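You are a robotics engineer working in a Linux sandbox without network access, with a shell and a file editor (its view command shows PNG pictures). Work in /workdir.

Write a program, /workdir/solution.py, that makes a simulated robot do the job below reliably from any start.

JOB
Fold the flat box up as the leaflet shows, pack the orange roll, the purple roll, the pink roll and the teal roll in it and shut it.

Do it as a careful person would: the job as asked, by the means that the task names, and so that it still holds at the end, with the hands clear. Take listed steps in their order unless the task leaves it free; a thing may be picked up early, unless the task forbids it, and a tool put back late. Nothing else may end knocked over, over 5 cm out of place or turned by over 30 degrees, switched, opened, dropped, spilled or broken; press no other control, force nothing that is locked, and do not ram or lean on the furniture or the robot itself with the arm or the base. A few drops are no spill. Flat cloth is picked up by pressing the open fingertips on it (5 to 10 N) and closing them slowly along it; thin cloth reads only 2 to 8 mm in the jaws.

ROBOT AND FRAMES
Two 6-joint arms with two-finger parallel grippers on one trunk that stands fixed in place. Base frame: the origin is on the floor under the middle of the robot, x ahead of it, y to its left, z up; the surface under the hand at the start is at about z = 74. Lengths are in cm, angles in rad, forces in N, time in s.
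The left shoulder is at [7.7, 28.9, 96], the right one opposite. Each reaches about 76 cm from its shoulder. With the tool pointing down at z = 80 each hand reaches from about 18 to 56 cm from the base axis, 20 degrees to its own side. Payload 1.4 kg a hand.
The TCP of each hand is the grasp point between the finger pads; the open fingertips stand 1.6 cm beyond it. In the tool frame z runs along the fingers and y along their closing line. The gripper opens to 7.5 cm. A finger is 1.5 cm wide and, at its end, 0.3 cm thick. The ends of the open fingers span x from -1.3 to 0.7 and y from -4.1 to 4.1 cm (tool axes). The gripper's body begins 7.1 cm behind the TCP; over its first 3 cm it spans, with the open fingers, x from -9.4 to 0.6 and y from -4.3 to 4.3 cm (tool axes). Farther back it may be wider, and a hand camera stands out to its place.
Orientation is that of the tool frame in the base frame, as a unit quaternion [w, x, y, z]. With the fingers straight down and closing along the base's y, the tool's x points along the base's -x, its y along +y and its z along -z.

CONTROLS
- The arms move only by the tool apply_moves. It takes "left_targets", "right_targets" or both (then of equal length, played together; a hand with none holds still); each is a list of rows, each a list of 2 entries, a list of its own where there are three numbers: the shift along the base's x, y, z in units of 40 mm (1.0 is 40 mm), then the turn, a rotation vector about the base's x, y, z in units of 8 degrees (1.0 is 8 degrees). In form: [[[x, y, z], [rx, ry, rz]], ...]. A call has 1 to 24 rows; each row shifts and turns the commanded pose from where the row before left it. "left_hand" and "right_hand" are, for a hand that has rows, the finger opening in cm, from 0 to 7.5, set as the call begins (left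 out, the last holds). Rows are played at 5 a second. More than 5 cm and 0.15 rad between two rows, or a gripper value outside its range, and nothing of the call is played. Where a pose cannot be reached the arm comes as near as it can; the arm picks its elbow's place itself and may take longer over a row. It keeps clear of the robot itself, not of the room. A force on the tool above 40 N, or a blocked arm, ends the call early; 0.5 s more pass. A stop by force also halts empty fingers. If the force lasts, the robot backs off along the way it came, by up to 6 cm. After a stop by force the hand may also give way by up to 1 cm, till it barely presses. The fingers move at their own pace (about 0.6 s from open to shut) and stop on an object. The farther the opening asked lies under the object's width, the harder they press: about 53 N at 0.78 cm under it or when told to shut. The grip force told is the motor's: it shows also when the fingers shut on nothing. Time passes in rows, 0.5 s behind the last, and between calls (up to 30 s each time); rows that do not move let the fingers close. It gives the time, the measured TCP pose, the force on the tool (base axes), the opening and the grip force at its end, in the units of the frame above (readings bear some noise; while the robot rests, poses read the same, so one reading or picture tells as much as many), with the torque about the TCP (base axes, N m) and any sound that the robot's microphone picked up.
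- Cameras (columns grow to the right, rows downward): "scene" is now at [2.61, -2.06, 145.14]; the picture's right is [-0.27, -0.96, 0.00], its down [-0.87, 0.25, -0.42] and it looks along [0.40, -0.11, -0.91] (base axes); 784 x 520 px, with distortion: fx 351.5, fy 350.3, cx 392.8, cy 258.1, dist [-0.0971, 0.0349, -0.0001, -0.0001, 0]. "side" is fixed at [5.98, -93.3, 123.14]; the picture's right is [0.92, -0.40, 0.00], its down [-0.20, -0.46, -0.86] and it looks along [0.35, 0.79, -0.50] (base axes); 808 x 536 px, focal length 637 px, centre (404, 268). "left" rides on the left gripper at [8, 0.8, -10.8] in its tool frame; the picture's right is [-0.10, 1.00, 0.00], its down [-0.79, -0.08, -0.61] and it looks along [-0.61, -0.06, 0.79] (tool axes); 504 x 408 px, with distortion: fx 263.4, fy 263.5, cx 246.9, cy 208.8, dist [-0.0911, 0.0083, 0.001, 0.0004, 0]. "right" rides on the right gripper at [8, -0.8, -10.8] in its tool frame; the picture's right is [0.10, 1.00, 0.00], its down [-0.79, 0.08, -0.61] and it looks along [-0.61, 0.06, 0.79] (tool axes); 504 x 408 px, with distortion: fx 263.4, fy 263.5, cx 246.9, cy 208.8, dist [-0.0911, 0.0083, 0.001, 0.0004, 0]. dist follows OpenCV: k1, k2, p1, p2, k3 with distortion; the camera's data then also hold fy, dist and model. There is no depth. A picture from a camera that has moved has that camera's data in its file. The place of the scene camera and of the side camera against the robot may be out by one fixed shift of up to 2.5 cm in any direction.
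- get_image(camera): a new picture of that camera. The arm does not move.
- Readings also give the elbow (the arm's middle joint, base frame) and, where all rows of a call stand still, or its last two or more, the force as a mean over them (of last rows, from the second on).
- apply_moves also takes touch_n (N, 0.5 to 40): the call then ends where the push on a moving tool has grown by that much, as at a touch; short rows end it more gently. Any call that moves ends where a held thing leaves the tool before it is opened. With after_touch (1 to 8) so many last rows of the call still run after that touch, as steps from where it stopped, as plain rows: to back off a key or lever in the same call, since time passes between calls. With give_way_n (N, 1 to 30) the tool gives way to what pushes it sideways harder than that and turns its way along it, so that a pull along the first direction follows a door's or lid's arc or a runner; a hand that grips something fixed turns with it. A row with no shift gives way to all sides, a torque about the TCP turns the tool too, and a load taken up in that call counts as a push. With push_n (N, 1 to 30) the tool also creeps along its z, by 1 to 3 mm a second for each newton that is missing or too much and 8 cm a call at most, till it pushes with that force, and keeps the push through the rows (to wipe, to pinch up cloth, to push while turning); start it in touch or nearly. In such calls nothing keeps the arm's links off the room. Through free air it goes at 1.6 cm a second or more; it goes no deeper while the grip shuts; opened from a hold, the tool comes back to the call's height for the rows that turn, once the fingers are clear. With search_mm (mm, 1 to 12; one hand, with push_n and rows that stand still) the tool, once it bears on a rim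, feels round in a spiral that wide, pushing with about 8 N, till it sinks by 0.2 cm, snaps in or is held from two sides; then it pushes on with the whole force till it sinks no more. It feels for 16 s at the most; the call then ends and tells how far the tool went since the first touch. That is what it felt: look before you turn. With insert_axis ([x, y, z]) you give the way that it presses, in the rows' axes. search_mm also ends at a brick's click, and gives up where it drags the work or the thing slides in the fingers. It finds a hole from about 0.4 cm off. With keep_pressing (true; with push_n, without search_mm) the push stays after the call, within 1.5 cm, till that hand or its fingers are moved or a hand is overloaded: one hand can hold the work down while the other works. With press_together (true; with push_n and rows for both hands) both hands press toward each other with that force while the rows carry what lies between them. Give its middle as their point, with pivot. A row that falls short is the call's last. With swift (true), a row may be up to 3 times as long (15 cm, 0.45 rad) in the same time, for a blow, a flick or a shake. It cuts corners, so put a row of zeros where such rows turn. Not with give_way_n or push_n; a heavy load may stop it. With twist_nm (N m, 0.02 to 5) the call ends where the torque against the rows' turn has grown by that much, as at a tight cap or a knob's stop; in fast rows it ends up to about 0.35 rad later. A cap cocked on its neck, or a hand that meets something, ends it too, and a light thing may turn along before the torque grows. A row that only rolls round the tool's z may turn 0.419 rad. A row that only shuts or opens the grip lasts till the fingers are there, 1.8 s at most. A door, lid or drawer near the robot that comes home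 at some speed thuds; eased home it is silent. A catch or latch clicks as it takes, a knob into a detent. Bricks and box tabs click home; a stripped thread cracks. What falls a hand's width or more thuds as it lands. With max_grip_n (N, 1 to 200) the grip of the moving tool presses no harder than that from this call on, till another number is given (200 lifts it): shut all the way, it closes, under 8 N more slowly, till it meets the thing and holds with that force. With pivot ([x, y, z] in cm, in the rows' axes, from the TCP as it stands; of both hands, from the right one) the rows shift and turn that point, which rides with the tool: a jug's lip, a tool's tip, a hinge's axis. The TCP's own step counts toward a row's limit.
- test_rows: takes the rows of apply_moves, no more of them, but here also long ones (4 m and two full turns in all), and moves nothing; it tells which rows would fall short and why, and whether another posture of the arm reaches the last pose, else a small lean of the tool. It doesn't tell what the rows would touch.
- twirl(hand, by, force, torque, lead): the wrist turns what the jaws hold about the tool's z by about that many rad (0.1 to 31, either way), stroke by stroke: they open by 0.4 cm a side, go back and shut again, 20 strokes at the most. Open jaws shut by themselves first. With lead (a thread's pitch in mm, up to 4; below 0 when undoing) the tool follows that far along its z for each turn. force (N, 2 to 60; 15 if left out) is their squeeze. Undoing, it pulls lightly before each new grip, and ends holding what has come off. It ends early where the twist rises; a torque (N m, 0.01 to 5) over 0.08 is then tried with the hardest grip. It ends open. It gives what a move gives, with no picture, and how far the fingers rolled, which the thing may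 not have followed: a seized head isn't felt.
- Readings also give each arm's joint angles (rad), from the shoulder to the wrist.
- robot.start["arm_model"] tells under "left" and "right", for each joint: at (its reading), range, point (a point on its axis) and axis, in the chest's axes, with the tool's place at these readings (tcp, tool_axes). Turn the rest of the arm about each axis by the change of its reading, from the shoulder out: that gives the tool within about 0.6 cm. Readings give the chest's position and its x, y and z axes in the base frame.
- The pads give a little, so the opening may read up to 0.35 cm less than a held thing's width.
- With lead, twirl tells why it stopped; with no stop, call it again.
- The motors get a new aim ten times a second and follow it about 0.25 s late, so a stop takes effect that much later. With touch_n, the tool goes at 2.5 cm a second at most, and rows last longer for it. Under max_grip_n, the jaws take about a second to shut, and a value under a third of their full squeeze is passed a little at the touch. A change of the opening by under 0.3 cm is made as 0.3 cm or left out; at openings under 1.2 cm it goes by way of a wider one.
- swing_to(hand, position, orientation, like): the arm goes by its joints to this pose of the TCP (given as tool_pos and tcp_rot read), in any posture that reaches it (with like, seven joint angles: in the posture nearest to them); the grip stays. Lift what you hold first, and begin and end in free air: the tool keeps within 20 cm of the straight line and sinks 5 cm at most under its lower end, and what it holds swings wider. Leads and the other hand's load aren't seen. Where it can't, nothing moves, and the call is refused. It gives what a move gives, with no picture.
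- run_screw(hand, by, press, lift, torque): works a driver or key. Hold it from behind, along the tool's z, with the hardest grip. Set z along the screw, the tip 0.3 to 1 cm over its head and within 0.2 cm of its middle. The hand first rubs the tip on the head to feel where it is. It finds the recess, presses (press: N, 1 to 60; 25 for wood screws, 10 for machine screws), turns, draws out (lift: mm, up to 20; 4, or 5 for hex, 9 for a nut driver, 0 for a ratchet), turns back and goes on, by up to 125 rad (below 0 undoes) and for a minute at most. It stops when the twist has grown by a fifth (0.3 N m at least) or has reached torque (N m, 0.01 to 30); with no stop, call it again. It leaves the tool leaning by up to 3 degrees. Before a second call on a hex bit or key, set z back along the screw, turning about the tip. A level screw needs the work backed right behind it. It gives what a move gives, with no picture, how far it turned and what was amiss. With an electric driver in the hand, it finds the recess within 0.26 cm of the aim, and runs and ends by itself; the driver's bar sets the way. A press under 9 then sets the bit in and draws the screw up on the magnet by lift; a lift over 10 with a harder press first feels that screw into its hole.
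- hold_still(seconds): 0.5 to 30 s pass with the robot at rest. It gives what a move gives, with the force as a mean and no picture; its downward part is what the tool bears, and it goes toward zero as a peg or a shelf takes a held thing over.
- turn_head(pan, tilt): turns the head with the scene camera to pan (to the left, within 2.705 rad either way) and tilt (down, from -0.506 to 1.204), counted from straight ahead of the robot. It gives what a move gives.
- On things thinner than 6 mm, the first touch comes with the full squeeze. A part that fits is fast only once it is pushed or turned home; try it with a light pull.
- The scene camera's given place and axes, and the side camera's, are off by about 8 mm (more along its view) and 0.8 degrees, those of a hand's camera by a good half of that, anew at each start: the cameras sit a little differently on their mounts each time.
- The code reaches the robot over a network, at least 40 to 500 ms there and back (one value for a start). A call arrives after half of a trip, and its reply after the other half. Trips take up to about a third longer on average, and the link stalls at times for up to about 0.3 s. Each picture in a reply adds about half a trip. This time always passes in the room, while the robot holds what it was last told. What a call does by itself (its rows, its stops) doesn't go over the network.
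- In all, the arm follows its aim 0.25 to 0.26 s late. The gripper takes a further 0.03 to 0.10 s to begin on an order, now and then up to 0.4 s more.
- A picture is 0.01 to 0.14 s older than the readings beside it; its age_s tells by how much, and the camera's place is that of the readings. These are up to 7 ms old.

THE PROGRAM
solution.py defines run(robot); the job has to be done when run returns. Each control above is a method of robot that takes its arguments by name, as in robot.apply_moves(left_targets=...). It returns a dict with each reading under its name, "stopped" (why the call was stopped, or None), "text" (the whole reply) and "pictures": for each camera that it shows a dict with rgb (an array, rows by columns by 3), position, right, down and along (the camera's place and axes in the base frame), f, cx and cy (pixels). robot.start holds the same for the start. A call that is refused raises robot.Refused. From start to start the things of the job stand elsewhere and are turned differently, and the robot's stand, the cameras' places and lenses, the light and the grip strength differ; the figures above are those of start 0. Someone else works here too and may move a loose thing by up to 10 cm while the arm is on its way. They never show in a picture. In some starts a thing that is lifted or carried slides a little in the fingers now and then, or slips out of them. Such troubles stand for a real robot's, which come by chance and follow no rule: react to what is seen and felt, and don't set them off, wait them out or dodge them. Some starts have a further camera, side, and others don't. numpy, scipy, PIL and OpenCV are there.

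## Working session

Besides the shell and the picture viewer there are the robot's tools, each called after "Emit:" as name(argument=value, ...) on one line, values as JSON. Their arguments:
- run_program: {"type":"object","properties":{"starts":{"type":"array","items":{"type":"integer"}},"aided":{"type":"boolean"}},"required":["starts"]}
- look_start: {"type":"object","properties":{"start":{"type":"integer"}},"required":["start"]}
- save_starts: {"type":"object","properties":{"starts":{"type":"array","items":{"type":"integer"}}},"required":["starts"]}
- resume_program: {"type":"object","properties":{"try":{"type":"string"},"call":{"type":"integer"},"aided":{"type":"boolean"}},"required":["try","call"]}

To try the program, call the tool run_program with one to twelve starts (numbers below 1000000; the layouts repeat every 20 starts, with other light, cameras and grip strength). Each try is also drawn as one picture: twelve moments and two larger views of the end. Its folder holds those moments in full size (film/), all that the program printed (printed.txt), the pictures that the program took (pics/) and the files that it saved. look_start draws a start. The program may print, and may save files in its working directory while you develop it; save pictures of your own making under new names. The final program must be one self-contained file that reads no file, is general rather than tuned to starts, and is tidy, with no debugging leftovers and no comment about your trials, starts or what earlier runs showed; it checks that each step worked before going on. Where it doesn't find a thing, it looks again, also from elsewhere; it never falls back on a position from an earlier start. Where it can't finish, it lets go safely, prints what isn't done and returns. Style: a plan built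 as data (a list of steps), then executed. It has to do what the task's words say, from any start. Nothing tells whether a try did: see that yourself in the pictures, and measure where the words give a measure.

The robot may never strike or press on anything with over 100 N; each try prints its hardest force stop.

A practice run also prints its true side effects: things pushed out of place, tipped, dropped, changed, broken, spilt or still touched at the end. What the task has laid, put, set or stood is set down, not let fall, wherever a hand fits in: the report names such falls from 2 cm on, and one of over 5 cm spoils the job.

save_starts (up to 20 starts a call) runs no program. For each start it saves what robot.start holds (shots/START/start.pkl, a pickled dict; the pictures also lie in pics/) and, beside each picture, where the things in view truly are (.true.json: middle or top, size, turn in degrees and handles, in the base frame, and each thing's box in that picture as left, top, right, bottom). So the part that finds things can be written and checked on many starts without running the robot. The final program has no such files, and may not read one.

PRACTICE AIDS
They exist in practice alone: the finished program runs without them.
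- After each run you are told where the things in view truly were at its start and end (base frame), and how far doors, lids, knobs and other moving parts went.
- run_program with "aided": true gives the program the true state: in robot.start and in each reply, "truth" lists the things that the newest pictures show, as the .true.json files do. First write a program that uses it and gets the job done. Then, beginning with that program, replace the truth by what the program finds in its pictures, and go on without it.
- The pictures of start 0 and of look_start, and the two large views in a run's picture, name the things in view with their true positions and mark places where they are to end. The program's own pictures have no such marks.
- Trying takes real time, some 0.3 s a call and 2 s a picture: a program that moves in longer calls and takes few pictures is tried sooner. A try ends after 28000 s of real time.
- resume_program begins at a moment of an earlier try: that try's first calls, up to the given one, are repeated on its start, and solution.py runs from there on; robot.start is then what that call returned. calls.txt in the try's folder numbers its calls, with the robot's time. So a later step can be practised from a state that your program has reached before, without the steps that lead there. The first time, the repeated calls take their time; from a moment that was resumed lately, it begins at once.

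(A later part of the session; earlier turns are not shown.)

```bash
cd /workdir && cat src/c_robot.py && cat src/d_fold.py
```

```text
# ---------------------------------------------------------------- moving the arms

STIFFNESS = vec(8000, 8000, 8000, 1000, 1000, 1000)        # of the motors, N cm / rad
FLEX = vec(2, 2, 3, 10, 10, 10) * 1e-5                     # of what the motors do not read, rad / N cm
STICTION = vec(.005, -.003, .016, .0115, .014, .012)       # how far friction lets a joint trail, rad
STICTION_BY_REACH = vec(0, .00065, 0, 0, 0, 0)             # more of it for each cm that the wrist is out
MOST_GIVE, MOST_LEAD = .42, 12                              # an arm that trails by much more counts as blocked, rad and cm
SAG = vec(0, .0025, .005, 0, 0, 0)
PLATFORM = vec(-40, -42, 79), vec(16.6, 42, 86)             # corners of the plate that carries the arms
LEFTMOST = 48                                              # the arms keep to the right of this
TRAY_REACH, TRAY_TOP = 6.4, TABLE + 1.2                    # how far the tray may reach round each roll on it
SURE_TABLE = 25                                            # the table's edge may be hidden; it is nearer than this
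PARKED = {"left": vec(.2, -.3, .4, .9, 0, 0), "right": vec(-1, -.3, .4, .9, 0, 0)}
ERRORS = {"left": slice(3, 9), "right": slice(9, 15), "scene": slice(15, 21)}


class Stopped(Failed):
    """The robot ended a move early."""


def wrench(force, lever=(0, 0, 0)):
    """A force that acts at lever from the TCP."""
    return np.r_[force, np.cross(lever, force)]


def block_distance(points, low, high):
    return np.linalg.norm(np.maximum(np.maximum(low - points, points - high), 0), axis=-1)


def cylinder_distance(points, middle, radius, top):
    out = np.linalg.norm(points[..., :2] - middle, axis=-1) - radius
    return np.hypot(np.maximum(out, 0), np.maximum(points[..., 2] - top, 0))


def leaflet_distance(points, foot, facing):
    offsets = points - foot
    beyond = [offsets @ (cos(30) * facing + sin(30) * UP), np.abs(offsets @ np.cross(UP, facing)) - 23, offsets[..., 2] - 32]
    return np.linalg.norm(np.maximum(beyond, 0), axis=0)


class Arm(Linkage):
    """One arm. Its true joints are the read ones plus an offset that the hand camera measures."""

    def __init__(self, name, start):
        points = np.array(start["arm_model"][name]["point"]) @ np.array(start["chest axes"]) + start["chest position"]
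        super().__init__(vec(*points[0, :2], points[1, 2]))
        self.name = name
        self.offset = np.zeros(6)
        self.mounts = []
        self.unsure = False
        self.read(start)
        self.accept()
        (p, R), view = self.reading, View(start["pictures"][name])
        self.camera = R.T @ (view.eye - p), R.T @ view.R
        self.first_view = view

    def read(self, reply):
        w, *xyz = reply[self.name + "_tcp_rot"]
        self.reading = vec(*reply[self.name + "_tool_pos"]), Rotation.from_quat([*xyz, w]).as_matrix()
        self.felt = vec(*reply[self.name + "_force"], *np.multiply(reply[self.name + "_torque"], 100))
        self.opening = reply[self.name + "_opening"]
        self.squeeze = reply[self.name + "_finger_force"]

    def accept(self):
        """Take the measured pose as the commanded one, as the robot does after a stop."""
        self.told = self.reading
        self.aim = self.joints(*self.reading)
        self.slack, self.trim, self.load = np.zeros((3, 6))

    @property
    def q(self):
        q = self.joints(*self.reading) + self.offset
        torque = self.jacobian(q).T @ self.felt
        friction = 1.15 * self.stiction(q) * STIFFNESS
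        return q + FLEX * (torque - np.clip(torque, -friction, friction))

    @property
    def now(self):
        return self.pose(self.q)

    @property
    def goal(self):
        return self.aim + self.offset

    def tip_error(self):
        """How far the fingertips are from where they were sent."""
        (p, R), (goal, axes) = self.now, self.pose(self.goal)
        return p - goal + TIP * (R - axes)[:, 2]

    def pinches(self):
        return .08 < self.opening < .9

    def stiction(self, q):
        return STICTION + STICTION_BY_REACH * max(np.linalg.norm((self.frames(q)[0][4] - self.base)[:2]), 8)

    def margin(self, q, spare=STRETCHED):
        """How far joints are from their limits; negative where they cannot be reached."""
        q = q - self.offset
        return np.minimum(q - LOWEST - spare, HIGHEST - q).min(-1)

    def raised(self, q, by):
        """Joints that have the hand higher up, its fingers swung outward where the reach asks for it."""
        p, R = self.pose(q)
        options = [self.joints(p + UP * by, turn(np.cross(p - self.base, UP) / 45, lean) @ R) for lean in (0, 6, 15, 30, 50)]
        return next((o for o in options if self.margin(o) > .02), q)

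    def give(self, q, load):
        """How far the joints yield to a load that the hand exerts."""
        places, axes, p, _ = self.frames(q)
        return (np.cross(axes, p[..., None, :] - places) @ load[:3] + axes @ load[3:]) * (1 / STIFFNESS + FLEX)

    def command(self, q, load):
        """The pose to command so that the arm, for all its friction, gets to joints q and exerts load there."""
        aim = q - self.offset
        self.slack = np.clip(self.slack + 400 * (aim - self.aim), -1, 1)
        self.aim, self.load = aim, load
        lead = self.give(q, load) + self.slack * self.stiction(q)
        lead /= max(1, np.abs(lead).max() / MOST_GIVE, np.linalg.norm(self.jacobian(q)[:3] @ lead) / MOST_LEAD)
        ahead = aim + lead - SAG + self.trim
        self.told = self.pose(np.clip(ahead, LOWEST + .004, HIGHEST - .004))
        return self.told


class Robot:
    """The two arms, and what is known of the things round them."""

    def __init__(self, api):
        self.api = api
        self.arms = {name: Arm(name, api.start) for name in HANDS}
        self.box = None
        self.leaflet = None
        self.bracing = None
        self.carrying = None
        self.rolls = {}
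        self.tray = []
        self.packed = set()
        self.clicks = 0
        self.scene_error = np.zeros(6)
        self.doubt = np.diag(np.r_[np.zeros(15), 1.5, 1.5, 1.5, .012, .012, .012] ** 2)
        for name, arm in self.arms.items():
            J = arm.jacobian(arm.q)[:3]
            self.doubt[ERRORS[name], ERRORS[name]] = np.linalg.inv(np.diag(np.radians([1.5, 3, 3, 4, 2.5, 2.5]) ** -2) + J.T @ J)

    def take(self, reply):
        for arm in self.arms.values():
            arm.read(reply)
        self.clicks += str(reply.get("heard")).count("click")
        return reply

    def play(self, paths, grips=None, loads=None, squeeze=None, wait=0, again=2):
        """Play joint paths, one row a point. A hand's load grows to the given one over the first rows."""
        count = max(map(len, paths.values())) + wait
        poses = {}
        for name, path in paths.items():
            arm = self.arms[name]
            if arm.margin(np.array(path), 0).min() < -.05:
                raise Failed(f"the {name} arm cannot reach there")
        for name, path in paths.items():
            arm = self.arms[name]
            before, after = arm.load, (loads or {}).get(name, np.zeros(6))
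            shares = np.minimum(1, np.arange(1, count + 1) / min(4, count))[:, None]
            ramp = after if np.ndim(after) == 2 else before + (after - before) * shares
            poses[name] = [arm.told] + [arm.command(path[min(i, len(path) - 1)], ramp[min(i, len(ramp) - 1)])
                                        for i in range(count)]
        rows = {name: [] for name in paths}
        for i in range(count):
            steps = {name: (p[i + 1][0] - p[i][0], rotation_vector(p[i + 1][1] @ p[i][1].T)) for name, p in poses.items()}
            parts = 1 + int(max(max(np.linalg.norm(a) / 4.5, np.linalg.norm(b) / .14) for a, b in steps.values()))
            for name, (a, b) in steps.items():
                rows[name] += [[list(a / 4 / parts), list(np.degrees(b) / 8 / parts)]] * parts
        options = {name + "_hand": float(np.clip(width, 0, 7.5)) for name, width in (grips or {}).items()}
        if squeeze:
            options["max_grip_n"] = squeeze
        beyond = max(np.linalg.norm(arm.told[0] - arm.pose(arm.aim)[0]) for arm in map(self.arms.get, paths))
        size = 24 if beyond < 7.5 else 2
        for i in range(0, max(map(len, rows.values())), size):
            reply = self.take(self.api.apply_moves(**{n + "_targets": r[i:i + size] for n, r in rows.items()}, **options))
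            options = {}
            trouble = reply["stopped"] or next((f"{k}: {v}" for k, v in reply.items() if "out of reach" in k), None)
            if trouble:
                break
        else:
            return reply
        jolt = "force on the tool" in trouble and all(np.linalg.norm(self.arms[name].felt[:3]) < 12 for name in paths)
        self.recover(trouble, bool(reply["stopped"]), paths)
        if not again or not (jolt or "left the tool" in trouble):
            raise Stopped(trouble)
        rest = {name: path[np.abs(np.array(path) - self.arms[name].q).sum(1).argmin():] for name, path in paths.items()}
        return self.play(rest, grips, loads, squeeze, wait, again - 1)

    def recover(self, trouble, both, paths):
        """Take up the commands again after a stop, and with them the press of a hand that held the box."""
        holder = self.bracing if both and self.bracing and self.bracing.name not in paths else None
        hold = holder and (holder.goal, holder.load)
        for name, arm in self.arms.items():
            if both or name in paths or name in trouble:
                arm.accept()
                arm.unsure |= "reach" in trouble
        for share in (.5, 1) if holder else ():
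            self.play({holder.name: [hold[0]]}, loads={holder.name: share * hold[1]}, wait=2)

    def move(self, arm, *poses, step=1.5, swing=5, grip=None, load=None, **options):
        """Move one hand through poses on straight lines, by step cm or swing degrees a row at most."""
        path, last = [], arm.pose(arm.goal)
        for pose in poses or [last]:
            angle = np.degrees(np.linalg.norm(rotation_vector(pose[1] @ last[1].T)))
            count = max(1, int(np.ceil(max(np.linalg.norm(pose[0] - last[0]) / step, angle / swing))))
            path += [arm.joints(*between(last, pose, (i + 1) / count)) for i in range(count)]
            last = pose
        return self.play({arm.name: path}, None if grip is None else {arm.name: grip},
                         None if load is None else {arm.name: load}, **options)

    def settle(self, arm, within=.12, tries=4, most=.03):
        """Trim the command until the hand is where it was sent."""
        for _ in range(tries):
            error = arm.goal - arm.q
            effects = arm.jacobian(arm.q, arm.now[0] + TIP * arm.now[1][:, 2]) * error * vec(1, 1, 1, 8, 8, 8)[:, None]
            if np.linalg.norm(effects.sum(1)) < within:
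                return
            wrong = np.linalg.norm(effects, axis=0) > within / 2
            arm.trim = np.clip(arm.trim + error * (wrong & (arm.slack * np.sign(error) > .9)), -most, most)
            arm.slack = np.where(wrong, np.sign(error), arm.slack)
            self.move(arm, load=arm.load, wait=1)

    def land(self, arm, pose, gap=.6):
        """Lower the hand in short steps until it touches; how much higher than pose it does."""
        self.move(arm, lifted(pose, gap), step=.5, wait=1)
        for height in np.arange(gap, -2.5, -.3):
            p, R = arm.now
            above = (p - pose[0] + TIP * (R - pose[1])[:, 2])[2]
            if arm.felt[2] > 5.5 or above > height + .85:
                return above
            self.move(arm, lifted(pose, height - .3), wait=1)
        raise Failed("the fingers found nothing to stand on")

    def rise(self, arm, by=5):
        self.play({arm.name: [arm.raised(arm.goal, height) for height in np.linspace(0, by, int(by) + 1)[1:]]})

    def other(self, arm):
        return self.arms["left" if arm.name == "right" else "right"]

    def clearance(self, arm, q, opening, box=None, touching=(), other=True, press=0, graze=1):
        """How far the arm stays from everything at joints q. The fingers may be on the panels named in touching."""
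        centres, radii = arm.balls(q, opening)
        soft = centres[..., 2:] - TABLE
        if box or self.box:
            soft = np.concatenate([soft, (box or self.box).distances(centres)], -1)
        if touching:
            soft[..., :2 * len(FINGER_BALLS), :] += np.where(np.isin(["base"] + NAMES, ["base", *touching]), np.inf, graze)
        soft = soft.min(-1)
        as_told = arm.balls(q - arm.offset + arm.give(q, wrench(-1.2 * press * UP)), opening)[0]
        gaps = [soft, block_distance(centres, *PLATFORM) - .5, block_distance(as_told, *PLATFORM) - .5]
        own = np.linalg.norm(centres[..., None, :] - centres[..., None, UPPER_BALLS, :], axis=-1).min(-1) - 6.5
        own[..., UPPER_BALLS.start:UPPER_BALLS.stop + 7] = np.inf
        gaps += [own, LEFTMOST - centres[..., 1]]
        if self.leaflet:
            gaps.append(leaflet_distance(centres, *self.leaflet))
        if "rolls" not in touching:
            gaps += [cylinder_distance(centres, place, TRAY_REACH - .8, TRAY_TOP) for place in self.tray]
        for place in self.rolls.values():
            gaps.append(cylinder_distance(centres, place, ROLL_RADIUS + .8 * ("rolls" not in touching), ROLL_FLOOR + ROLL_HEIGHT))
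            gaps[-1][..., :2 * len(FINGER_BALLS)] += np.inf if "rolls" in touching else 0
        if other is not False:
            partner = self.other(arm)
            joints, width = (partner.goal[None], partner.opening) if other is True else (other, WIDE)
            places, sizes = partner.balls(joints, width)
            places, sizes = places.reshape(-1, 3), np.tile(sizes, len(places))
            squares = (centres ** 2).sum(-1)[..., None] + (places ** 2).sum(-1) - 2 * centres @ places.T
            gaps.append((np.sqrt(np.maximum(squares, 0)) - sizes).min(-1) - 2.7)
        return (np.min(gaps, 0) - radii).min(-1)

    def travel(self, arm, pose, grip=None):
        """Go to a pose through free air, round whatever is in the way."""
        start, end = arm.goal, arm.joints(*pose)
        if arm.margin(end, 0) < -.03:
            raise Failed(f"the {arm.name} arm cannot reach there")
        width = max(arm.opening, grip or 0)

        def line(*stops):
            return np.concatenate([np.linspace(a, b, 2 + int(np.abs((b - a) * vec(55, 45, 40, 30, 28, 22)).max() / 2.5))[1:]
                                   for a, b in zip(stops, stops[1:])])

        raised = arm.raised
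        ends = self.clearance(arm, np.array([start, end]), width)
        routes = [()] + [(raised(start, a), raised(end, b)) for a, b in ((4, 4), (9, 9), (3, 14), (14, 3), (18, 18))]
        random = np.random.default_rng(0)
        for _ in range(150):
            via = np.clip(raised((start + end) / 2, 8) + random.normal(0, .4, 6), LOWEST + .1, HIGHEST - .1)
            routes.append((raised(start, random.uniform(0, 14)), via, raised(end, random.uniform(0, 14))))
        best = -np.inf, None
        for route in routes:
            path = line(start, *route, end)
            steps = np.arange(1, len(path) + 1)
            wanted = np.minimum(2.5, np.minimum(ends[0] - .2 + .2 * steps, ends[1] - .4 + .2 * steps[::-1]))
            spare = (self.clearance(arm, path, width) - wanted).min()
            best = max(best, (spare, path), key=lambda pair: pair[0])
            if spare >= 0:
                break
        if best[0] < -1.5:
            raise Failed(f"no free way for the {arm.name} hand")
        arm.trim = np.zeros(6)
        self.play({arm.name: best[1]}, None if grip is None else {arm.name: grip}, wait=2)
        if arm.unsure:
            *xyz, w = Rotation.from_matrix(arm.told[1]).as_quat()
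            self.take(self.api.swing_to(hand=arm.name, position=list(arm.told[0]), orientation=[w, *xyz]))
            arm.unsure = False

    def park(self, arm):
        self.travel(arm, arm.pose(PARKED[arm.name]), WIDE)

    def make_way(self, arm, poses):
        """Park the other hand if it is near any of these poses."""
        partner = self.other(arm)
        q = arm.joints(np.array([p for p, _ in poses]), np.array([R for _, R in poses]))
        centres = [each.balls(joints, WIDE)[0].reshape(-1, 3) for each, joints in ((arm, q), (partner, partner.goal))]
        if np.linalg.norm(centres[0][:, None] - centres[1], axis=-1).min() < 18:
            self.park(partner)

    # ------------------------------------------------------------ looking

    def view(self, camera):
        """A new picture. A hand camera's pose is corrected by all that is known of its arm."""
        view = View(self.api.get_image(camera=camera)["pictures"][camera])
        if camera in self.arms:
            arm = self.arms[camera]
            place, axes = arm.camera
            arm.reading = placed(view.eye, view.R @ axes.T, place)
            if len(arm.mounts) < 5 and (arm.opening > 5 or not arm.mounts):
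                arm.mounts.append(mount_shift(view, arm.reading, arm.opening))
            p, R = arm.now
            view.eye, view.R = p + R @ (place + np.median(arm.mounts, 0)), R @ axes
        else:
            view.shift(self.scene_error)
        balls = [[part[:-4 if name == camera else None] for part in arm.balls(arm.q, arm.opening)]
                 for name, arm in self.arms.items()]
        view.balls = np.vstack([b[0] for b in balls]), np.concatenate([b[1] for b in balls]) + .1
        return view

    def look(self, camera, ranges=None, slid=.6, guesses=None, view=None):
        """Measure the box with a camera, and with it that camera's own errors. Returns the view, placed against the box.

        ranges gives for each crease in doubt the span that its angle may lie in, slid is how far the box may have moved,
        and guesses are boxes to choose from.
        """
        view, ranges, arm = view or self.view(camera), ranges or {}, self.arms.get(camera)
        tries = []
        for box in guesses or [self.box]:
            link = np.zeros((6, 21))
            link[:, :3] = -np.array([[*X, 0, 0, 0], [*Y, 0, 0, 0], np.radians([*np.cross(UP, view.eye - box.origin), *UP])]).T
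            link[:, ERRORS[camera]] = arm.jacobian(arm.q, view.eye) if arm else np.eye(6)
            loose = {name: 3.0 for name in NAMES[1:] if arm and box.angles[name] and name not in ranges}
            for far in (slid, 2.5 + slid):
                doubt = self.doubt + np.diag(np.r_[far, far, 3 * far, np.zeros(18)] ** 2)
                prior = link @ doubt @ link.T + np.diag(vec(.15, .15, .15, .007, .007, .007) ** 2)
                fit = best_fit(view, box, prior, loose, ranges)
                tries.append((fit.score - 8 * (far > slid), box, link, fit, doubt, prior))
                if fit.agree > .8 * fit.count:
                    break
        _, box, link, fit, doubt, prior = max(tries, key=lambda each: each[0])
        looked(self, camera, fit, tries)
        if not fit.good:
            raise Failed("the box is not seen where it should be")
        gain = doubt @ link.T @ np.linalg.inv(prior)
        change = gain @ fit.change
        self.doubt = doubt - gain @ (prior - fit.spread) @ gain.T
        for name, each in self.arms.items():
            each.offset = each.offset + change[ERRORS[name]]
        self.scene_error = self.scene_error + change[ERRORS["scene"]]
        self.box = Box(box.place + change[:3], {**box.angles, **{name: fit.box.angles[name] for name in ranges}})
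        fit.view.eye, fit.view.R = carried((fit.view.eye, fit.view.R), box, self.box, "base")
        return fit.view


# ---------------------------------------------------------------- placing a hand

def tool(line, roll=0, lean=0, flip=1):
    """Fingers down and closing along the level way line. roll lifts the finger on that side,
    lean swings the fingers to the left of line, and flip = -1 puts the camera on the other side."""
    y = line * flip
    return turn(np.cross(line, UP), roll) @ turn(line, lean) @ np.c_[np.cross(UP, y), y, -UP]


def placed(point, R, tip=(0, 0, TIP)):
    """The pose that brings a point of the tool to a point in the room."""
    return point - R @ np.asarray(tip, float), R


def lifted(pose, by):
    return pose[0] + UP * by, pose[1]


def carried(pose, before, after, name):
    """Where a pose gets to that rides on a panel."""
    k = NAMES.index(name)
    Q = after.turns[k] @ before.turns[k].T
    return after.shifts[k] + (pose[0] - before.shifts[k]) @ Q.T, Q @ pose[1]


def joints_of(arm, poses):
    return arm.joints(np.array([p for p, _ in poses]), np.array([R for _, R in poses]))


def merit(robot, arm, poses, opening=WIDE, **options):
    """How well the arm takes all these poses: negative if one is out of reach or not clear."""
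    q = joints_of(arm, poses)
    margin = arm.margin(q).min()
    if margin < 0 or np.abs(np.diff(q[:, 5])).max(initial=0) > 2.5:
        return margin - 9
    return min(margin * 10 - .4, robot.clearance(arm, q, opening, **{"touching": NAMES, **options}).min())


def best_of(options, rate):
    """The highest rating, and the option that has it. Plans are rated so that 1 is good and 0 is impossible."""
    return max(((rate(option), option) for option in options), key=lambda pair: pair[0], default=(0, None))
```

```bash
cd /workdir && cat devbot.py common.py e45.py e42.py && diff old/src_ctx17/e_roll.py src/e_roll.py | head -200
```

```text
# ======== dev harness
import pickle,glob,sys,traceback
np.set_printoptions(precision=2,suppress=True,linewidth=200)
TRUE={'left side':'far side','right side':'near side','left front ear':'far front ear','right front ear':'near front ear','left back ear':'far back ear','right back ear':'near back ear','left lid wing':'far wing','right lid wing':'near wing','lid flap':'flap'}
class Api:
    def __init__(s,r): s.r=r; s.start=r.start; s.T={}; s.n=0; s.t=r.start['time_s']; s.see(r.start); s.ex=None; s.keys=set()
    def see(s,o):
        s.fresh=set()
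        for t in o.get('truth') or []:
            n=t['name'].replace('flat box ',''); n=TRUE.get(n,n); s.T[n]=t; s.fresh.add(n)
    def __getattr__(s,name):
        if name=='Refused': return s.r.Refused
        def f(**k):
            s.k=k; o=getattr(s.r,name)(**k); s.n+=1; s.see(o); s.t=o.get('time_s',s.t); s.o=o
            if o.get('stopped'): note('STOP',s.n,o['stopped'][:110])
            ex=[l for l in o['text'].split('\n') if l.split(':')[0] not in o and l.strip()] if name=='apply_moves' else s.ex
            if ex and ex!=s.ex: note('TEXT',s.n,[l[:200] for l in ex[:3]])
            s.ex=ex
            for key in o:
                if key not in s.start and key not in('stopped','text','truth','heard','taken') and 'stop' not in key and 'mean' not in key and 'allow' not in key and (key not in s.keys or 'reach' in key): s.keys.add(key); note('KEY',s.n,key,str(o[key])[:200])
            if o.get('heard'): note('HEARD',s.n,o['heard'])
            return o
        return f
HIST={}
def save(r,tag=''):
    st=dict(arms={h:{k:v for k,v in a.__dict__.items() if k!='first_view'} for h,a in r.arms.items()},box=r.box and (r.box.place,r.box.angles),rest={k:v for k,v in r.__dict__.items() if k not in('api','arms','box','seen','bracing','carrying')},bracing=r.bracing and r.bracing.name,n=r.api.n,T=r.api.T)
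    HIST[r.api.t]=pickle.dumps(st); pickle.dump(HIST,open('state.pkl','wb'))
def boot(robot):
    if robot.start['time_s']==0: r=Robot(Api(robot))
    else:
        r=Robot.__new__(Robot); r.api=Api(robot); r.arms={h:Arm.__new__(Arm) for h in HANDS}
        H=pickle.load(open(glob.glob(f'/workdir/runs/{RESUME}*/state.pkl')[0],'rb')); HIST.update({t:v for t,v in H.items() if t<=robot.start['time_s']+.7})
        st=pickle.loads(HIST[max(HIST)]); assert abs(max(HIST)-robot.start['time_s'])<1.5,(max(HIST),robot.start['time_s'])
        for h,a in st['arms'].items(): r.arms[h].__dict__.update({'unsure':False,**a})
        r.clicks=0; r.carrying=None; r.box=st['box'] and Box(*st['box']); r.__dict__.update(st['rest']); r.bracing=r.arms.get(st.get('bracing')); r.api.n=st['n']; r.api.T={**st['T'],**r.api.T}
    globals()["CUR"]=r; return r
def truebox(r):
    T=r.api.T; b=T['flat box']
    return Box([*b['centre'][:2],(b['yaw']+360)%360-180],{n:T[n]['now'] if n in T else 0. for n in NAMES[1:]})
def say(r,tag,arm=None,parts=(),extra=''):
    T=r.api.T; out=f'{r.api.n} {tag}:'
    if arm:
        p,R=arm.now; g=arm.pose(arm.goal)
        out+=f' dp{((p-g[0])@r.box.R).round(1)} dr{(np.degrees(rotation_vector(R@g[1].T))@r.box.R).round(0)} F{(arm.felt[:3]@r.box.R).round(0)} o{arm.opening:.2f} g{arm.squeeze:.0f}'
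    out+=' | '+' '.join(f"{n}={T[n]['now']:.0f}{'' if n in r.api.fresh else '*'}/{r.box.angles[n]:.0f}" for n in parts if n in T)
    if 'flat box' in T: b=truebox(r); out+=f" B{b.place[:2]}{b.place[2]:.0f}/{r.box.place.round(1)}"
    print(out,extra)
def looked(r,camera,fit,tries):
    if globals().get('MOCK'): return
    trace('look',camera,f'{fit.agree}/{fit.count}',V(fit.change[:3]),V(np.degrees(fit.change[3:])),[round(t[0]) for t in tries]); snap(r,fit)
    if 'flat box' in r.api.T:
        d={k:v for k,v in fit.view.__dict__.items() if k not in('brown','light','rgb')}
        pickle.dump((d,fit.box.place,fit.box.angles,truebox(r).angles,r.api.fresh),open(f'look_{r.api.n:04d}.pkl','wb'))
SAID={}
def check(r,tag):
    if 'flat box' in r.api.T and r.box and not globals().get('MOCK'):
        t=truebox(r); now={n:f'{t.angles[n]:.0f}/{r.box.angles[n]:.0f}' for n in SHORT}
        ch=[n for n in SHORT if np.abs(np.array([t.angles[n],r.box.angles[n]])-SAID.get(n,0)).max()>2.5]; SAID.update({n:np.array([t.angles[n],r.box.angles[n]]) for n in ch})
        note(r.api.n,tag,*(SHORT[n]+now[n] for n in ch),'B'+V(t.place,0),'d'+V(t.place-r.box.place))
    else: note(r.api.n,tag,r.box and V(r.box.place,0))
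SHORT={'far side':'fs','near side':'ns','far front ear':'ffe','near front ear':'nfe','far back ear':'fbe','near back ear':'nbe','front wall':'fw','wall top':'wt','inner wall':'iw','back wall':'bw','lid':'lid','far wing':'fwg','near wing':'nwg','flap':'flap'}
_take=Robot.take; LAST={}
def V(v,d=1): return ','.join(f'{x:.{d}f}'.replace('-0.0','0.0') if d else str(int(round(x))) for x in v)
def take(r,reply):
    _take(r,reply); api=r.api; fr=[f for f in traceback.extract_stack()[:-1] if f.name not in('play','move','<module>')][-1]
    out=f'{api.n} {fr.name}:{fr.lineno}'; B=r.box.R if r.box else np.eye(3)
    for h,a in r.arms.items():
        if h+'_targets' in api.k or api.k.get('hand')==h:
            p,R=a.now; g=a.pose(a.goal)
            out+=f' {h[0].upper()}{len(api.k.get(h+"_targets",[]))} e{V((p+TIP*R[:,2]-g[0]-TIP*g[1][:,2])@B)} r{V(np.degrees(rotation_vector(R@g[1].T))@B,0)} F{V(a.felt[:3]@B,0)} T{V(a.felt[3:]@B,0)} o{a.opening:.1f}g{a.squeeze:.0f}'
            d=np.linalg.norm(a.told[0]-a.reading[0])
            if d>6: out+=f' d{d:.0f}/{np.linalg.norm(rotation_vector(a.told[1]@a.reading[1].T)):.2f}/{np.abs(a.joints(*a.told)-a.joints(*a.reading)).max():.2f}'
    ch=[n for n in SHORT if n in api.T and abs(api.T[n]['now']-LAST.get(n,0))>.9]; LAST.update({n:api.T[n]['now'] for n in ch})
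    out+=' | '+' '.join(f'{SHORT[n]}{LAST[n]:.0f}' for n in ch)
    if 'flat box' in api.T:
        b=np.r_[truebox(r).place,api.T['flat box']['centre'][2]-74.1]
        if np.abs((b-LAST.get('b',0))*[1,1,.3,1.5]).max()>.25: out+=' B'+V(b[:3+(b[3]>.15)]); LAST['b']=b
    open('log.txt','a').write(out+'\n'); return reply
Robot.take=take
def note(*a): print(*a,file=open('notes.txt','a')); print('#',*a,file=open('log.txt','a'))
def snap(r,fit,name=None):
    view,box=fit.view,fit.box
    s=1.3; im=cv2.resize(view.rgb[:,:,::-1],None,fx=s,fy=s); P,N,O=card_edges(view,box)
    if len(P):
        off,ok=edge_offsets(view,P,N,3)
        for u,o,k in zip(view.project(P),off,ok): cv2.circle(im,tuple(int(v) for v in (u+.5)*s),1,(0,255,0) if k and abs(o)<1.5 else (0,0,255),-1)
    cv2.imwrite(f'fit_{r.api.n:04d}{name or ""}.jpg',im)
def trace(*a): print('#',*a,file=open('log.txt','a'))
TT={}
def T1(cut,roll,total=None,slipped=0):
    r,arm=cut.robot,cut.arm
    if 'flat box' not in r.api.T: TT['o'].append(f'| {roll:.0f}:{total} o{arm.opening:.2f} g{arm.squeeze:.0f} F{arm.felt[2]:.0f}'); return
    t=truebox(r); d=(t.place-TT.setdefault('b',t.place))[:2]
    TT['o'].append(f'| {roll:.0f}:{"+".join("%.0f"%t.angles[n] for n in cut.chain)} o{arm.opening:.1f} g{arm.squeeze:.0f} F{arm.felt[:3]@cut.out:.0f},{arm.felt[2]:.0f}'+(f' c{arm.felt[3:]@cut.axis/max(arm.felt[2],5):.0f}' if total is None else '')+(f' b{d@cut.out[:2]:.1f}' if np.abs(d).max()>.15 else ''))
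def T0(cut,roll,S): TT.clear(); TT['o']=[f'S{S} t{cut.tilt:.0f}']; T1(cut,roll)
def T2(cut,reached): note('FOLD',SHORT[cut.chain[-1]],f'{cut.rests.sum():.0f}>{reached:.0f}','rest',*("%.0f"%truebox(cut.robot).angles[n] for n in cut.chain if 'flat box' in cut.robot.api.T),*TT['o'])
def run(robot):
    import time
    r=boot(robot)
    for k in range(getattr(r,'step',0),len(PLAN)):
        r.step=k; save(r); t=time.time()
        note('==',k,PLAN[k][0],'call',r.api.n)
        if k==globals().get('UNTIL'): return
        try: ok=attempt(r,*PLAN[k])
        except Exception: note(traceback.format_exc()); print(traceback.format_exc()[-600:]); return
        check(r,f'done {time.time()-t:.0f}s')
        if not ok: print('Not done from step',k,PLAN[k][0]); break
    else: print('all done')
    try: clear_hands(r)
    except Failed as e: print(e)
RESUME=""
def run(robot):
    r=boot(robot)
    for k in range(3): attempt(r,*PLAN[k])
    k=int(abs(truebox(r).place[0]*10))
    for i,chain in enumerate([['far side'],['near side'],FRONT[1:],['far wing'],['near wing'],['flap']]):
        try:
            make_room(r,[({},plan_thumb,chain)],UNTOUCHED); two=len(chain)>1
            for _ in range(2):
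                fold(r,chain,12 if two else 20,36 if two else 26)
                t=truebox(r); rest=sum(t.angles[n] for n in chain)
                if rest>1.5: break
            r.box=r.box.folded({chain[0]:max(3,r.box.angles[chain[0]])})
            fold(r,chain,(3,5)[(i+k)%2],66 if two else 48)
            t=truebox(r); r.box=r.box.folded({n:t.angles[n] for n in chain})
        except Failed as e: note('FAILED',e); find_things(r)
RESUME=""
6c6
< PRESS, INWARD = 22, 2    # how the thumb bears on the card, N
---
> PRESS, INWARD = 22, 4    # how the thumb bears on the card, N
34c34
<         self.along, self.lean, self.flip = along, lean, flip
---
>         self.along, self.lean, self.flip, self.tilt = along, lean, flip, 0
54c54,59
<         return self.pose(thumb, roll, -opening / 2, back)
---
>         return self.pose(thumb, roll + self.tilt, -opening / 2, back)
> 
>     def bear(self, roll, opening, thumb, force, twist=0, **options):
>         """Roll the hand about the thumb, which exerts a force on the card."""
>         goal = self.thumbed(roll, opening, thumb)
>         self.robot.move(self.arm, goal, load=self.load(goal, thumb, force, twist), **options)
121,122c126,128
<     depth = np.clip(cut.edge(cut.rests)[1], 0, (.38 if rest < 50 else .6) * width)
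<     return next(d for d in np.arange(width + 1.5 - .6 * (rest < 50), 0, -.05) if cut.grip(rest, d, depth)[1] < 6.6), depth
---
>     share, opening = (.38, WIDE - .5) if rest < 50 else (.6, 6.6)
>     depth = np.clip(cut.edge(cut.rests)[1], 0, share * width)
>     return next(d for d in np.arange(width + 1.5, 0, -.05) if cut.grip(rest, d, depth)[1] < opening), depth
142c148
< def plant_thumb(robot, chain):
---
> def plant_thumb(robot, chain, tilt):
145c151
<     arm, (inset, depth) = cut.arm, first_grip(cut)
---
>     arm, (inset, depth), cut.tilt = cut.arm, first_grip(cut), tilt
147d152
<     roll -= 1.5
149,150c154,155
<     robot.make_way(arm, [cut.thumbed(roll, opening, thumb, 7), cut.thumbed(cut.steepest, opening, thumb)])
<     robot.travel(arm, cut.thumbed(roll, opening, thumb, 7), WIDE)
---
>     robot.make_way(arm, [cut.thumbed(roll, WIDE, thumb, 7), cut.thumbed(cut.steepest, opening, thumb)])
>     robot.travel(arm, cut.thumbed(roll, WIDE, thumb, 7), WIDE)
153c158
<     robot.move(arm, cut.thumbed(roll, opening + .2, thumb, 1.2), step=1, wait=1)
---
>     robot.move(arm, cut.thumbed(roll, WIDE, thumb, 1.2), step=1, wait=1)
155,157c160
<     cut.middle += UP * robot.land(arm, cut.thumbed(roll, opening + .2, thumb))
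<     down = cut.thumbed(roll, opening, thumb)
<     robot.move(arm, down, load=cut.load(down, thumb, (0, -2)), grip=opening - .2, squeeze=20, wait=3)
---
>     cut.middle += UP * robot.land(arm, cut.thumbed(roll, WIDE, thumb))
159c162,166
<         robot.move(arm, load=cut.load(down, thumb, (0, -PRESS * share)), wait=3)
---
>         cut.bear(roll, WIDE, thumb, (0, -PRESS * share), wait=3)
>     while arm.felt[3:] @ cut.axis > 0 and cut.tilt < 4:     # the load is still on the other finger
>         cut.tilt += 1
>         cut.middle -= UP * WIDE * sin(1)
>         cut.bear(roll, WIDE, thumb, (0, -PRESS), wait=1)
164,167c171,173
<     thumb = vec(-inset, 2 * HALF)
<     back = cut.thumbed(np.clip(roll, 12, 25), WIDE, thumb)
<     robot.move(cut.arm, back, swing=7, load=cut.load(back, thumb, (0, -.6 * PRESS)), grip=WIDE, wait=2)
<     robot.move(cut.arm, load=cut.load(back, thumb, (0, -1)), wait=3)
---
>     thumb, opening = vec(-inset, 2 * HALF), WIDE if reached > 70 else cut.arm.opening + .6
>     for press in (.5 * PRESS, 1):
>         cut.bear(min(roll, 25), opening, thumb, (0, -press), swing=7, grip=opening, squeeze=20, wait=2)
172,175c178,181
< def fold(robot, chain):
<     """Start a flat panel's fold: with the thumb planted, the other finger carries its edge up by friction."""
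<     cut, inset, depth = plant_thumb(robot, chain)
<     arm, reached, waits = cut.arm, cut.rests.sum(), 0
---
> def fold(robot, chain, squeeze, most):
>     """With the thumb planted, the other finger carries a panel's edge up by friction; the angle that it got to."""
>     cut, inset, depth = plant_thumb(robot, chain, -3)
>     arm, reached, squash = cut.arm, cut.rests.sum(), .015 * squeeze
177,182c183,191
<     robot.move(arm, load=cut.load(arm.pose(arm.goal), thumb, (-INWARD, -PRESS)), grip=0, squeeze=20 if reached < 3 else 11, wait=3)
<     trace(f"total {reached:.0f} roll {roll:.0f} opening {opening:.2f} wider {arm.opening + .25 - opening:.2f} inset {inset:.2f}")
<     inset += np.clip(arm.opening + .25 - opening, -.8, .3)
<     while waits < 3 and inset > .2:
<         total = next((t for t in reached + vec(10, 7, 4) if t < 70 and cut.grip(t, inset, depth, cut.steepest)), None)
<         if total is None:
---
>     cut.bear(roll, opening, thumb, (-INWARD, -PRESS), grip=opening - (1.6 if squeeze > 8 else 3.2), squeeze=squeeze, wait=5)
>     if depth < .1:
>         cut.bear(roll - 1.5, opening, thumb, (-INWARD, -PRESS), wait=1)
>     cut.tilt -= .5
>     T0(cut, roll, squeeze)
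>     inset += np.clip(arm.opening + squash - opening, -.8, .3)
>     for total in np.linspace(reached, most, 1 + int(np.ceil((most - reached) / 9)))[1:]:
>         grip = inset > .2 and cut.grip(total, inset, depth, cut.steepest)
>         if not grip:
184,185c193
<         roll, opening, thumb = cut.grip(total, inset, depth, cut.steepest)
<         goal = cut.thumbed(roll, opening, thumb)
---
>         roll, opening, thumb = grip
187c195
<             robot.move(arm, goal, swing=4.5, load=cut.load(goal, thumb, (-INWARD, -PRESS), 25))
---
>             cut.bear(roll, opening, thumb, (-INWARD, -PRESS), 25, swing=3.5)
190,192c198,200
<         wider = arm.opening + .25 - opening
<         trace(f"total {total:.0f} roll {roll:.0f} opening {opening:.2f} wider {wider:.2f} inset {inset:.2f}")
<         if wider < -.7:
---
>         slipped = max(opening - squash - arm.opening, 0) / cos(roll)
>         T1(cut, roll, total, slipped)
>         if arm.squeeze < 1.2 or slipped > 1:
194,197c202,203
<         if wider < 0:
<             inset += wider / cos(roll)
<             cut.middle += cut.out * wider / cos(roll)
<         reached, waits = (reached, waits + 1) if wider > .4 else (total, 0)
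---
>         inset, reached = inset - slipped, total - 14 * slipped * sin(roll)
>         cut.middle -= cut.out * slipped
199c205,206
<     return arm
---
>     T2(cut, reached)
>     return reached
204,205c211,212
<     cut, inset, depth = plant_thumb(robot, chain)
<     arm, reached, roll = cut.arm, cut.rests.sum(), 0
---
>     cut, inset, depth = plant_thumb(robot, chain, -1.5)
>     arm, reached, roll, cut.tilt = cut.arm, cut.rests.sum(), 0, 0
211d217
<         goal = cut.thumbed(roll, opening, thumb)
213c219
<             robot.move(arm, goal, swing=4.5, grip=opening - .25, squeeze=20, load=cut.load(goal, thumb, (-INWARD, -PRESS), 10), wait=1)
---
>             cut.bear(roll, opening, thumb, (-2, -PRESS), 10, swing=4.5, grip=opening - .25, squeeze=20, wait=1)
```

```bash
cd /workdir && ls -d runs/10* && grep -h -E "FOLD|FAILED|STOP" runs/102_start*/notes.txt | cut -c1-260
```

```text
runs/100_start17
runs/100_start18
runs/100_start4
runs/100_start9
runs/101_start17
runs/101_start18
runs/101_start4
runs/101_start9
runs/102_start17
runs/102_start18
runs/102_start4
runs/102_start9
FOLD fs 0>17 rest 6 S20 t0 | -2:0 o6.2 g4 F-2,27 c2 | 2:10 o6.0 g16 F7,21 | 8:18 o6.0 g16 F7,20 | 13:6 o5.2 g0 F4,19 b-0.3
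FOLD fs 3>20 rest 8 S3 t-0 | -1:6 o6.2 g7 F-2,27 c1 | 4:16 o6.2 g3 F6,22 | 9:21 o5.6 g6 F7,20 b-0.2 | 16:8 o3.6 g0 F4,18 b-0.4
FOLD ns 0>0 rest 1 S20 t-4 | -2:0 o5.2 g0 F-3,24 c3 | 3:1 o5.2 g0 F4,22
FOLD ns 0>26 rest 8 S20 t-0 | -2:1 o6.6 g7 F-0,25 c0 | 2:11 o6.4 g16 F6,27 | 7:20 o6.3 g16 F6,26 | 12:28 o6.2 g16 F4,27
FOLD ns 8>47 rest 16 S5 t-2 | -1:8 o7.0 g6 F6,25 c-4 | 3:16 o7.0 g4 F5,27 | 7:19 o6.5 g12 F5,26 | 12:26 o6.3 g19 F6,26 | 17:32 o5.9 g8 F4,25 b-0.2 | 22:39 o5.5 g8 F6,24 b-0.3
FOLD iw 0>36 rest 0 -0 S12 t-2 | -2:0+-0 o5.9 g5 F1,25 c1 | 3:3+3 o5.6 g10 F5,21 | 9:7+6 o5.6 g8 F7,21 | 15:11+11 o5.5 g10 F6,19 | 21:15+14 o5.4 g6 F7,20
FOLD iw 6>36 rest 0 -0 S12 t-2 | -1:0+-0 o6.9 g13 F6,21 c-4 | 3:3+2 o6.9 g13 F5,20 | 7:6+6 o6.9 g11 F6,21 | 11:10+9 o6.8 g9 F6,21 | 15:13+13 o6.7 g12 F6,21
FOLD iw 6>23 rest 0 -0 S3 t-2 | -1:0+-0 o6.9 g6 F5,21 c-4 | 4:3+2 o6.8 g5 F5,21 | 8:7+6 o6.8 g4 F6,21 | 13:0+-0 o5.2 g0 F3,19 b-0.2
FOLD fwg 0>9 rest 0 S20 t0 | -3:0 o6.6 g8 F-1,26 c0 | 1:9 o6.2 g16 F8,21 | 5:0 o5.5 g0 F6,21
FOLD fwg 0>17 rest 1 S20 t0 | -3:0 o5.8 g13 F-0,28 c0 | 2:8 o5.6 g20 F5,22 | 6:16 o5.6 g19 F7,20 | 10:1 o5.2 g0 F6,18
FOLD fwg 3>12 rest 2 S5 t-2 | -1:1 o6.2 g5 F0,26 c1 | 3:9 o6.1 g6 F7,21 | 7:2 o5.5 g0 F6,21
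FOLD nwg 0>17 rest 0 S20 t-2 | -3:0 o6.2 g7 F-1,22 c1 | 1:7 o5.9 g16 F6,26 | 6:14 o5.8 g16 F7,25 | 10:0 o5.1 g0 F5,25
FOLD nwg 3>18 rest 0 S20 t-2 | -1:0 o6.1 g15 F1,24 c-1 | 2:6 o5.9 g16 F6,25 | 6:14 o5.9 g16 F7,25 | 10:0 o5.5 g0 F6,25
FOLD nwg 3>12 rest 1 S3 t-2 | -1:0 o6.3 g3 F-2,23 c2 | 3:6 o6.3 g3 F6,25 | 7:1 o3.5 g0 F2,22
FOLD flap 0>26 rest 5 S20 t-2 | -3:0 o6.0 g9 F0,25 c0 | 1:6 o5.7 g16 F6,22 | 6:14 o5.5 g13 F6,21 | 10:22 o5.4 g9 F6,20
FOLD flap 8>48 rest 12 S5 t-2 | -1:7 o7.0 g6 F5,22 c-2 | 2:10 o6.9 g6 F5,20 | 6:14 o6.9 g4 F5,21 | 9:21 o6.9 g2 F6,21 | 12:29 o6.6 g7 F6,21 | 15:35 o6.5 g3 F7,21
FOLD fs 0>0 rest 1 S20 t-2 | -2:0 o5.2 g0 F-2,25 c3 | 3:2 o5.2 g0 F4,20
FOLD fs 0>26 rest 6 S20 t-0 | -2:1 o5.5 g12 F1,27 c-0 | 3:8 o5.4 g10 F5,22 | 8:17 o5.4 g8 F6,22 | 14:24 o5.3 g3 F7,22
FOLD fs 8>46 rest 14 S5 t-2 | -1:6 o6.6 g6 F6,21 c-2 | 3:11 o6.6 g5 F6,22 | 8:17 o6.6 g3 F7,23 | 12:23 o6.2 g5 F7,21 b-0.2 | 17:30 o5.9 g8 F6,21 b-0.3 | 22:34 o5.4 g10 F5,19 b-0.6
FOLD ns 0>26 rest 6 S20 t-2 | -2:0 o6.0 g13 F1,24 c-0 | 3:7 o5.9 g16 F6,26 | 8:15 o5.8 g17 F6,25 | 13:24 o5.8 g17 F6,25
FOLD ns 8>47 rest 14 S3 t-2 | -1:6 o6.7 g7 F6,25 c-4 | 3:11 o6.7 g5 F6,25 | 8:17 o6.6 g3 F7,24 | 12:25 o6.6 g6 F6,25 | 17:31 o6.2 g5 F4,24 b-0.2 | 21:38 o5.7 g4 F5,24 b-0.4
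FOLD iw 0>36 rest 2 -1 S12 t-2 | -2:0+-0 o6.2 g7 F1,25 c1 | 3:4+3 o5.9 g8 F6,21 | 9:8+8 o5.6 g7 F7,21 | 15:12+12 o5.5 g14 F6,20 | 21:18+15 o5.4 g9 F7,20
FOLD iw 6>36 rest 2 -0 S12 t-2 | -1:2+-1 o6.8 g15 F5,20 c-3 | 3:4+2 o6.8 g14 F5,22 | 7:8+5 o6.8 g11 F5,21 | 11:12+9 o6.7 g8 F5,20 | 15:16+13 o6.6 g11 F6,21
FOLD iw 6>64 rest 12 3 S5 t-2 | -1:2+-0 o7.0 g6 F6,21 c-3 | 4:5+2 o7.0 g6 F5,21 | 8:10+6 o6.9 g2 F6,21 | 13:14+10 o6.6 g5 F5,20 b-0.2 | 18:17+14 o6.2 g9 F7,20 b-0.3 | 24:23+15 o5.8 g5 F6,19 b-0.5 | 30:28+15 o5.4 g3 F8,19 b-0.8 | 37:33+17 o5.0 g3 F9,20 b-1.2
FOLD fwg 0>26 rest 6 S20 t-0 | -3:0 o5.8 g8 F-0,26 c1 | 2:9 o5.6 g17 F6,21 | 6:17 o5.5 g13 F7,21 | 10:25 o5.4 g10 F6,21
FOLD fwg 8>32 rest 9 S3 t-2 | -1:7 o7.2 g4 F6,22 c-3 | 2:13 o7.2 g2 F7,23 | 5:21 o7.1 g7 F6,24 | 9:28 o7.0 g3 F6,23 | 12:9 o5.4 g0 F4,22
FOLD nwg 0>0 rest 2 S20 t-4 | -3:0 o5.2 g0 F-2,22 c3 | 2:2 o5.2 g0 F4,21
FOLD nwg 0>26 rest 8 S20 t-0 | -3:1 o6.1 g10 F1,25 c0 | 1:10 o6.0 g16 F7,24 | 6:19 o5.9 g17 F6,25 | 10:28 o5.8 g16 F6,25
FOLD nwg 8>47 rest 14 S5 t-2 | -1:10 o6.9 g7 F6,24 c-4 | 2:16 o6.8 g5 F6,24 | 6:21 o6.8 g4 F6,26 | 9:26 o6.7 g3 F7,25 | 12:32 o6.4 g14 F4,24 | 16:39 o6.0 g13 F5,24
FOLD flap 0>26 rest 5 S20 t-2 | -3:0 o5.8 g10 F1,26 c1 | 2:6 o5.6 g24 F5,22 | 6:14 o5.6 g21 F5,22 | 10:23 o5.5 g16 F6,22
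FOLD flap 8>47 rest 14 S3 t-2 | -1:5 o6.8 g7 F3,21 c-2 | 2:9 o6.8 g6 F5,20 | 6:16 o6.8 g5 F6,21 | 9:22 o6.6 g12 F6,22 | 13:29 o6.2 g6 F5,20 | 16:37 o5.8 g4 F7,20 b-0.3
FOLD fs 0>26 rest 6 S20 t0 | -2:0 o5.8 g11 F-0,25 c1 | 3:9 o5.6 g17 F6,21 | 8:18 o5.5 g14 F6,21 | 14:26 o5.5 g9 F6,20
FOLD fs 8>32 rest 8 S3 t-0 | -1:7 o6.9 g4 F6,21 c-3 | 3:12 o6.9 g3 F6,21 | 7:19 o6.5 g4 F6,21 | 12:26 o6.5 g2 F7,21 | 17:8 o4.2 g0 F5,21 b-0.4
FOLD ns 0>26 rest 6 S20 t-2 | -2:0 o5.9 g11 F2,24 c-1 | 3:7 o5.9 g16 F6,24 | 8:15 o5.8 g16 F7,25 | 13:24 o5.7 g16 F7,24
FOLD ns 8>47 rest 16 S5 t-2 | -1:7 o7.0 g10 F5,25 c-4 | 3:13 o7.0 g8 F6,25 | 7:21 o6.9 g3 F7,25 | 12:25 o6.5 g13 F5,26 | 16:33 o6.2 g3 F7,25 | 21:40 o5.8 g4 F7,24 b-0.2
FOLD iw 0>17 rest 0 0 S12 t-2 | -2:0+-0 o6.0 g5 F1,24 c2 | 3:4+3 o5.7 g9 F6,20 | 9:7+7 o5.3 g5 F6,20 b-0.2 | 16:12+11 o5.2 g1 F7,19 b-0.2
FOLD iw 0>26 rest 0 -0 S12 t-2 | -2:0+-0 o5.9 g6 F1,25 c1 | 3:4+3 o5.6 g10 F5,20 | 9:8+8 o5.5 g17 F7,24 | 15:12+10 o5.2 g2 F6,20 b-0.2 | 22:0+-0 o5.2 g0 F7,19 b-0.2
FOLD iw 3>21 rest 0 -0 S3 t-2 | -1:0+-0 o6.0 g2 F0,25 c2 | 4:3+3 o5.7 g6 F6,21 | 11:8+7 o5.7 g3 F7,19 | 17:0+-0 o4.1 g0 F5,19
FOLD fwg 0>9 rest 0 S20 t-0 | -3:0 o5.4 g10 F2,24 c1 | 2:8 o5.3 g7 F5,20 | 6:0 o5.2 g0 F6,20
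FOLD fwg 0>9 rest 0 S20 t0 | -3:0 o6.0 g16 F4,27 c-1 | 1:10 o5.9 g16 F6,23 | 6:0 o5.2 g0 F4,22
FOLD fwg 3>12 rest 1 S5 t-2 | -1:0 o5.5 g7 F-0,25 c1 | 3:9 o5.5 g5 F6,20 | 8:1 o3.6 g0 F4,20
FOLD nwg 0>9 rest 0 S20 t-0 | -3:0 o6.3 g16 F1,22 c-1 | 1:10 o6.2 g18 F6,23 | 5:0 o5.5 g0 F4,23
FOLD nwg 0>0 rest 1 S20 t-4 | -3:0 o5.3 g0 F-2,22 c3 | 2:1 o5.2 g0 F4,20
FOLD nwg 3>12 rest 0 S3 t-2 | -1:0 o6.1 g12 F0,24 c-0 | 3:10 o5.9 g6 F5,24 | 8:0 o4.7 g0 F3,22
FOLD flap 0>17 rest 0 S20 t-2 | -3:0 o5.5 g13 F2,24 c0 | 2:5 o5.4 g6 F6,20 | 6:13 o5.3 g4 F6,20 | 11:0 o5.2 g0 F6,19
FOLD flap 3>18 rest 0 S20 t-2 | -1:1 o5.4 g9 F3,24 c0 | 2:6 o5.3 g4 F6,22 | 7:12 o5.3 g4 F5,21 | 11:0 o5.2 g0 F6,21
FOLD flap 3>30 rest 5 S5 t-2 | -1:1 o5.7 g3 F0,24 c2 | 3:6 o5.5 g12 F5,17 | 8:15 o5.0 g9 F6,20 b-0.2 | 14:24 o4.9 g4 F7,19 b-0.2 | 19:5 o3.7 g0 F6,19
FAILED the right arm cannot reach there
FOLD ns 0>26 rest 6 S20 t-0 | -2:0 o5.7 g15 F3,23 c-2 | 3:9 o5.7 g19 F5,25 | 8:17 o5.6 g16 F6,26 | 14:25 o5.5 g12 F6,26
FOLD ns 8>32 rest 7 S3 t-2 | -1:6 o6.8 g3 F4,25 c-4 | 3:11 o6.8 g3 F6,25 | 8:17 o6.7 g6 F6,26 | 12:24 o6.7 g2 F6,25 | 16:7 o4.7 g0 F3,22
FOLD iw 0>36 rest 1 -1 S12 t-2 | -2:0+-0 o6.3 g6 F-0,27 c1 | 3:4+3 o6.0 g12 F6,21 | 9:8+7 o6.0 g10 F6,21 | 14:12+12 o5.9 g14 F6,20 | 20:17+15 o5.8 g9 F5,21
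FOLD iw 6>36 rest 2 -1 S12 t-2 | -1:1+-1 o7.2 g14 F5,22 c-4 | 3:4+1 o7.2 g14 F5,22 | 7:8+5 o7.2 g11 F4,20 | 11:12+8 o7.1 g8 F6,21 | 15:15+12 o7.0 g12 F5,21
FOLD iw 6>31 rest 2 -1 S5 t-2 | -1:2+-1 o6.8 g6 F5,21 c-3 | 4:6+2 o6.8 g5 F4,22 | 8:10+6 o6.8 g3 F5,22 | 13:13+10 o6.2 g7 F5,22 b-0.2 | 19:2+-1 o4.9 g0 F4,19 b-0.3
FOLD fwg 0>17 rest 4 S20 t0 | -3:0 o6.2 g17 F0,25 c-1 | 1:9 o6.1 g20 F7,20 | 5:17 o6.1 g17 F6,20 | 9:4 o5.2 g0 F5,18
FOLD fwg 3>12 rest 5 S3 t-0 | -1:5 o6.4 g18 F3,28 c-1 | 3:13 o6.3 g4 F6,21 | 7:5 o6.2 g0 F6,20
FOLD nwg 0>17 rest 2 S20 t-2 | -3:0 o5.6 g16 F0,23 c-1 | 2:8 o5.5 g14 F6,26 | 6:16 o5.5 g11 F6,27 | 10:2 o5.2 g0 F5,25
STOP 210 stopped in row 2 (right hand): the force on the tool passed its limit at 40 N (the readings are from after the
FOLD nwg 3>12 rest 3 S5 t-4 | -1:2 o6.2 g3 F-2,21 c1 | 3:12 o6.1 g5 F6,25 | 7:3 o6.0 g0 F5,25
FOLD flap 0>26 rest 3 S20 t-4 | -3:0 o5.5 g3 F2,24 c2 | 2:3 o5.4 g11 F5,20 | 6:12 o5.4 g9 F6,20 | 11:19 o5.3 g7 F7,19
FOLD flap 8>32 rest 6 S3 t-4 | -1:3 o6.8 g3 F4,21 c-2 | 2:6 o6.5 g7 F5,21 | 6:14 o6.4 g5 F7,21 | 10:20 o6.4 g2 F6,21 | 13:6 o3.7 g0 F1,19
```

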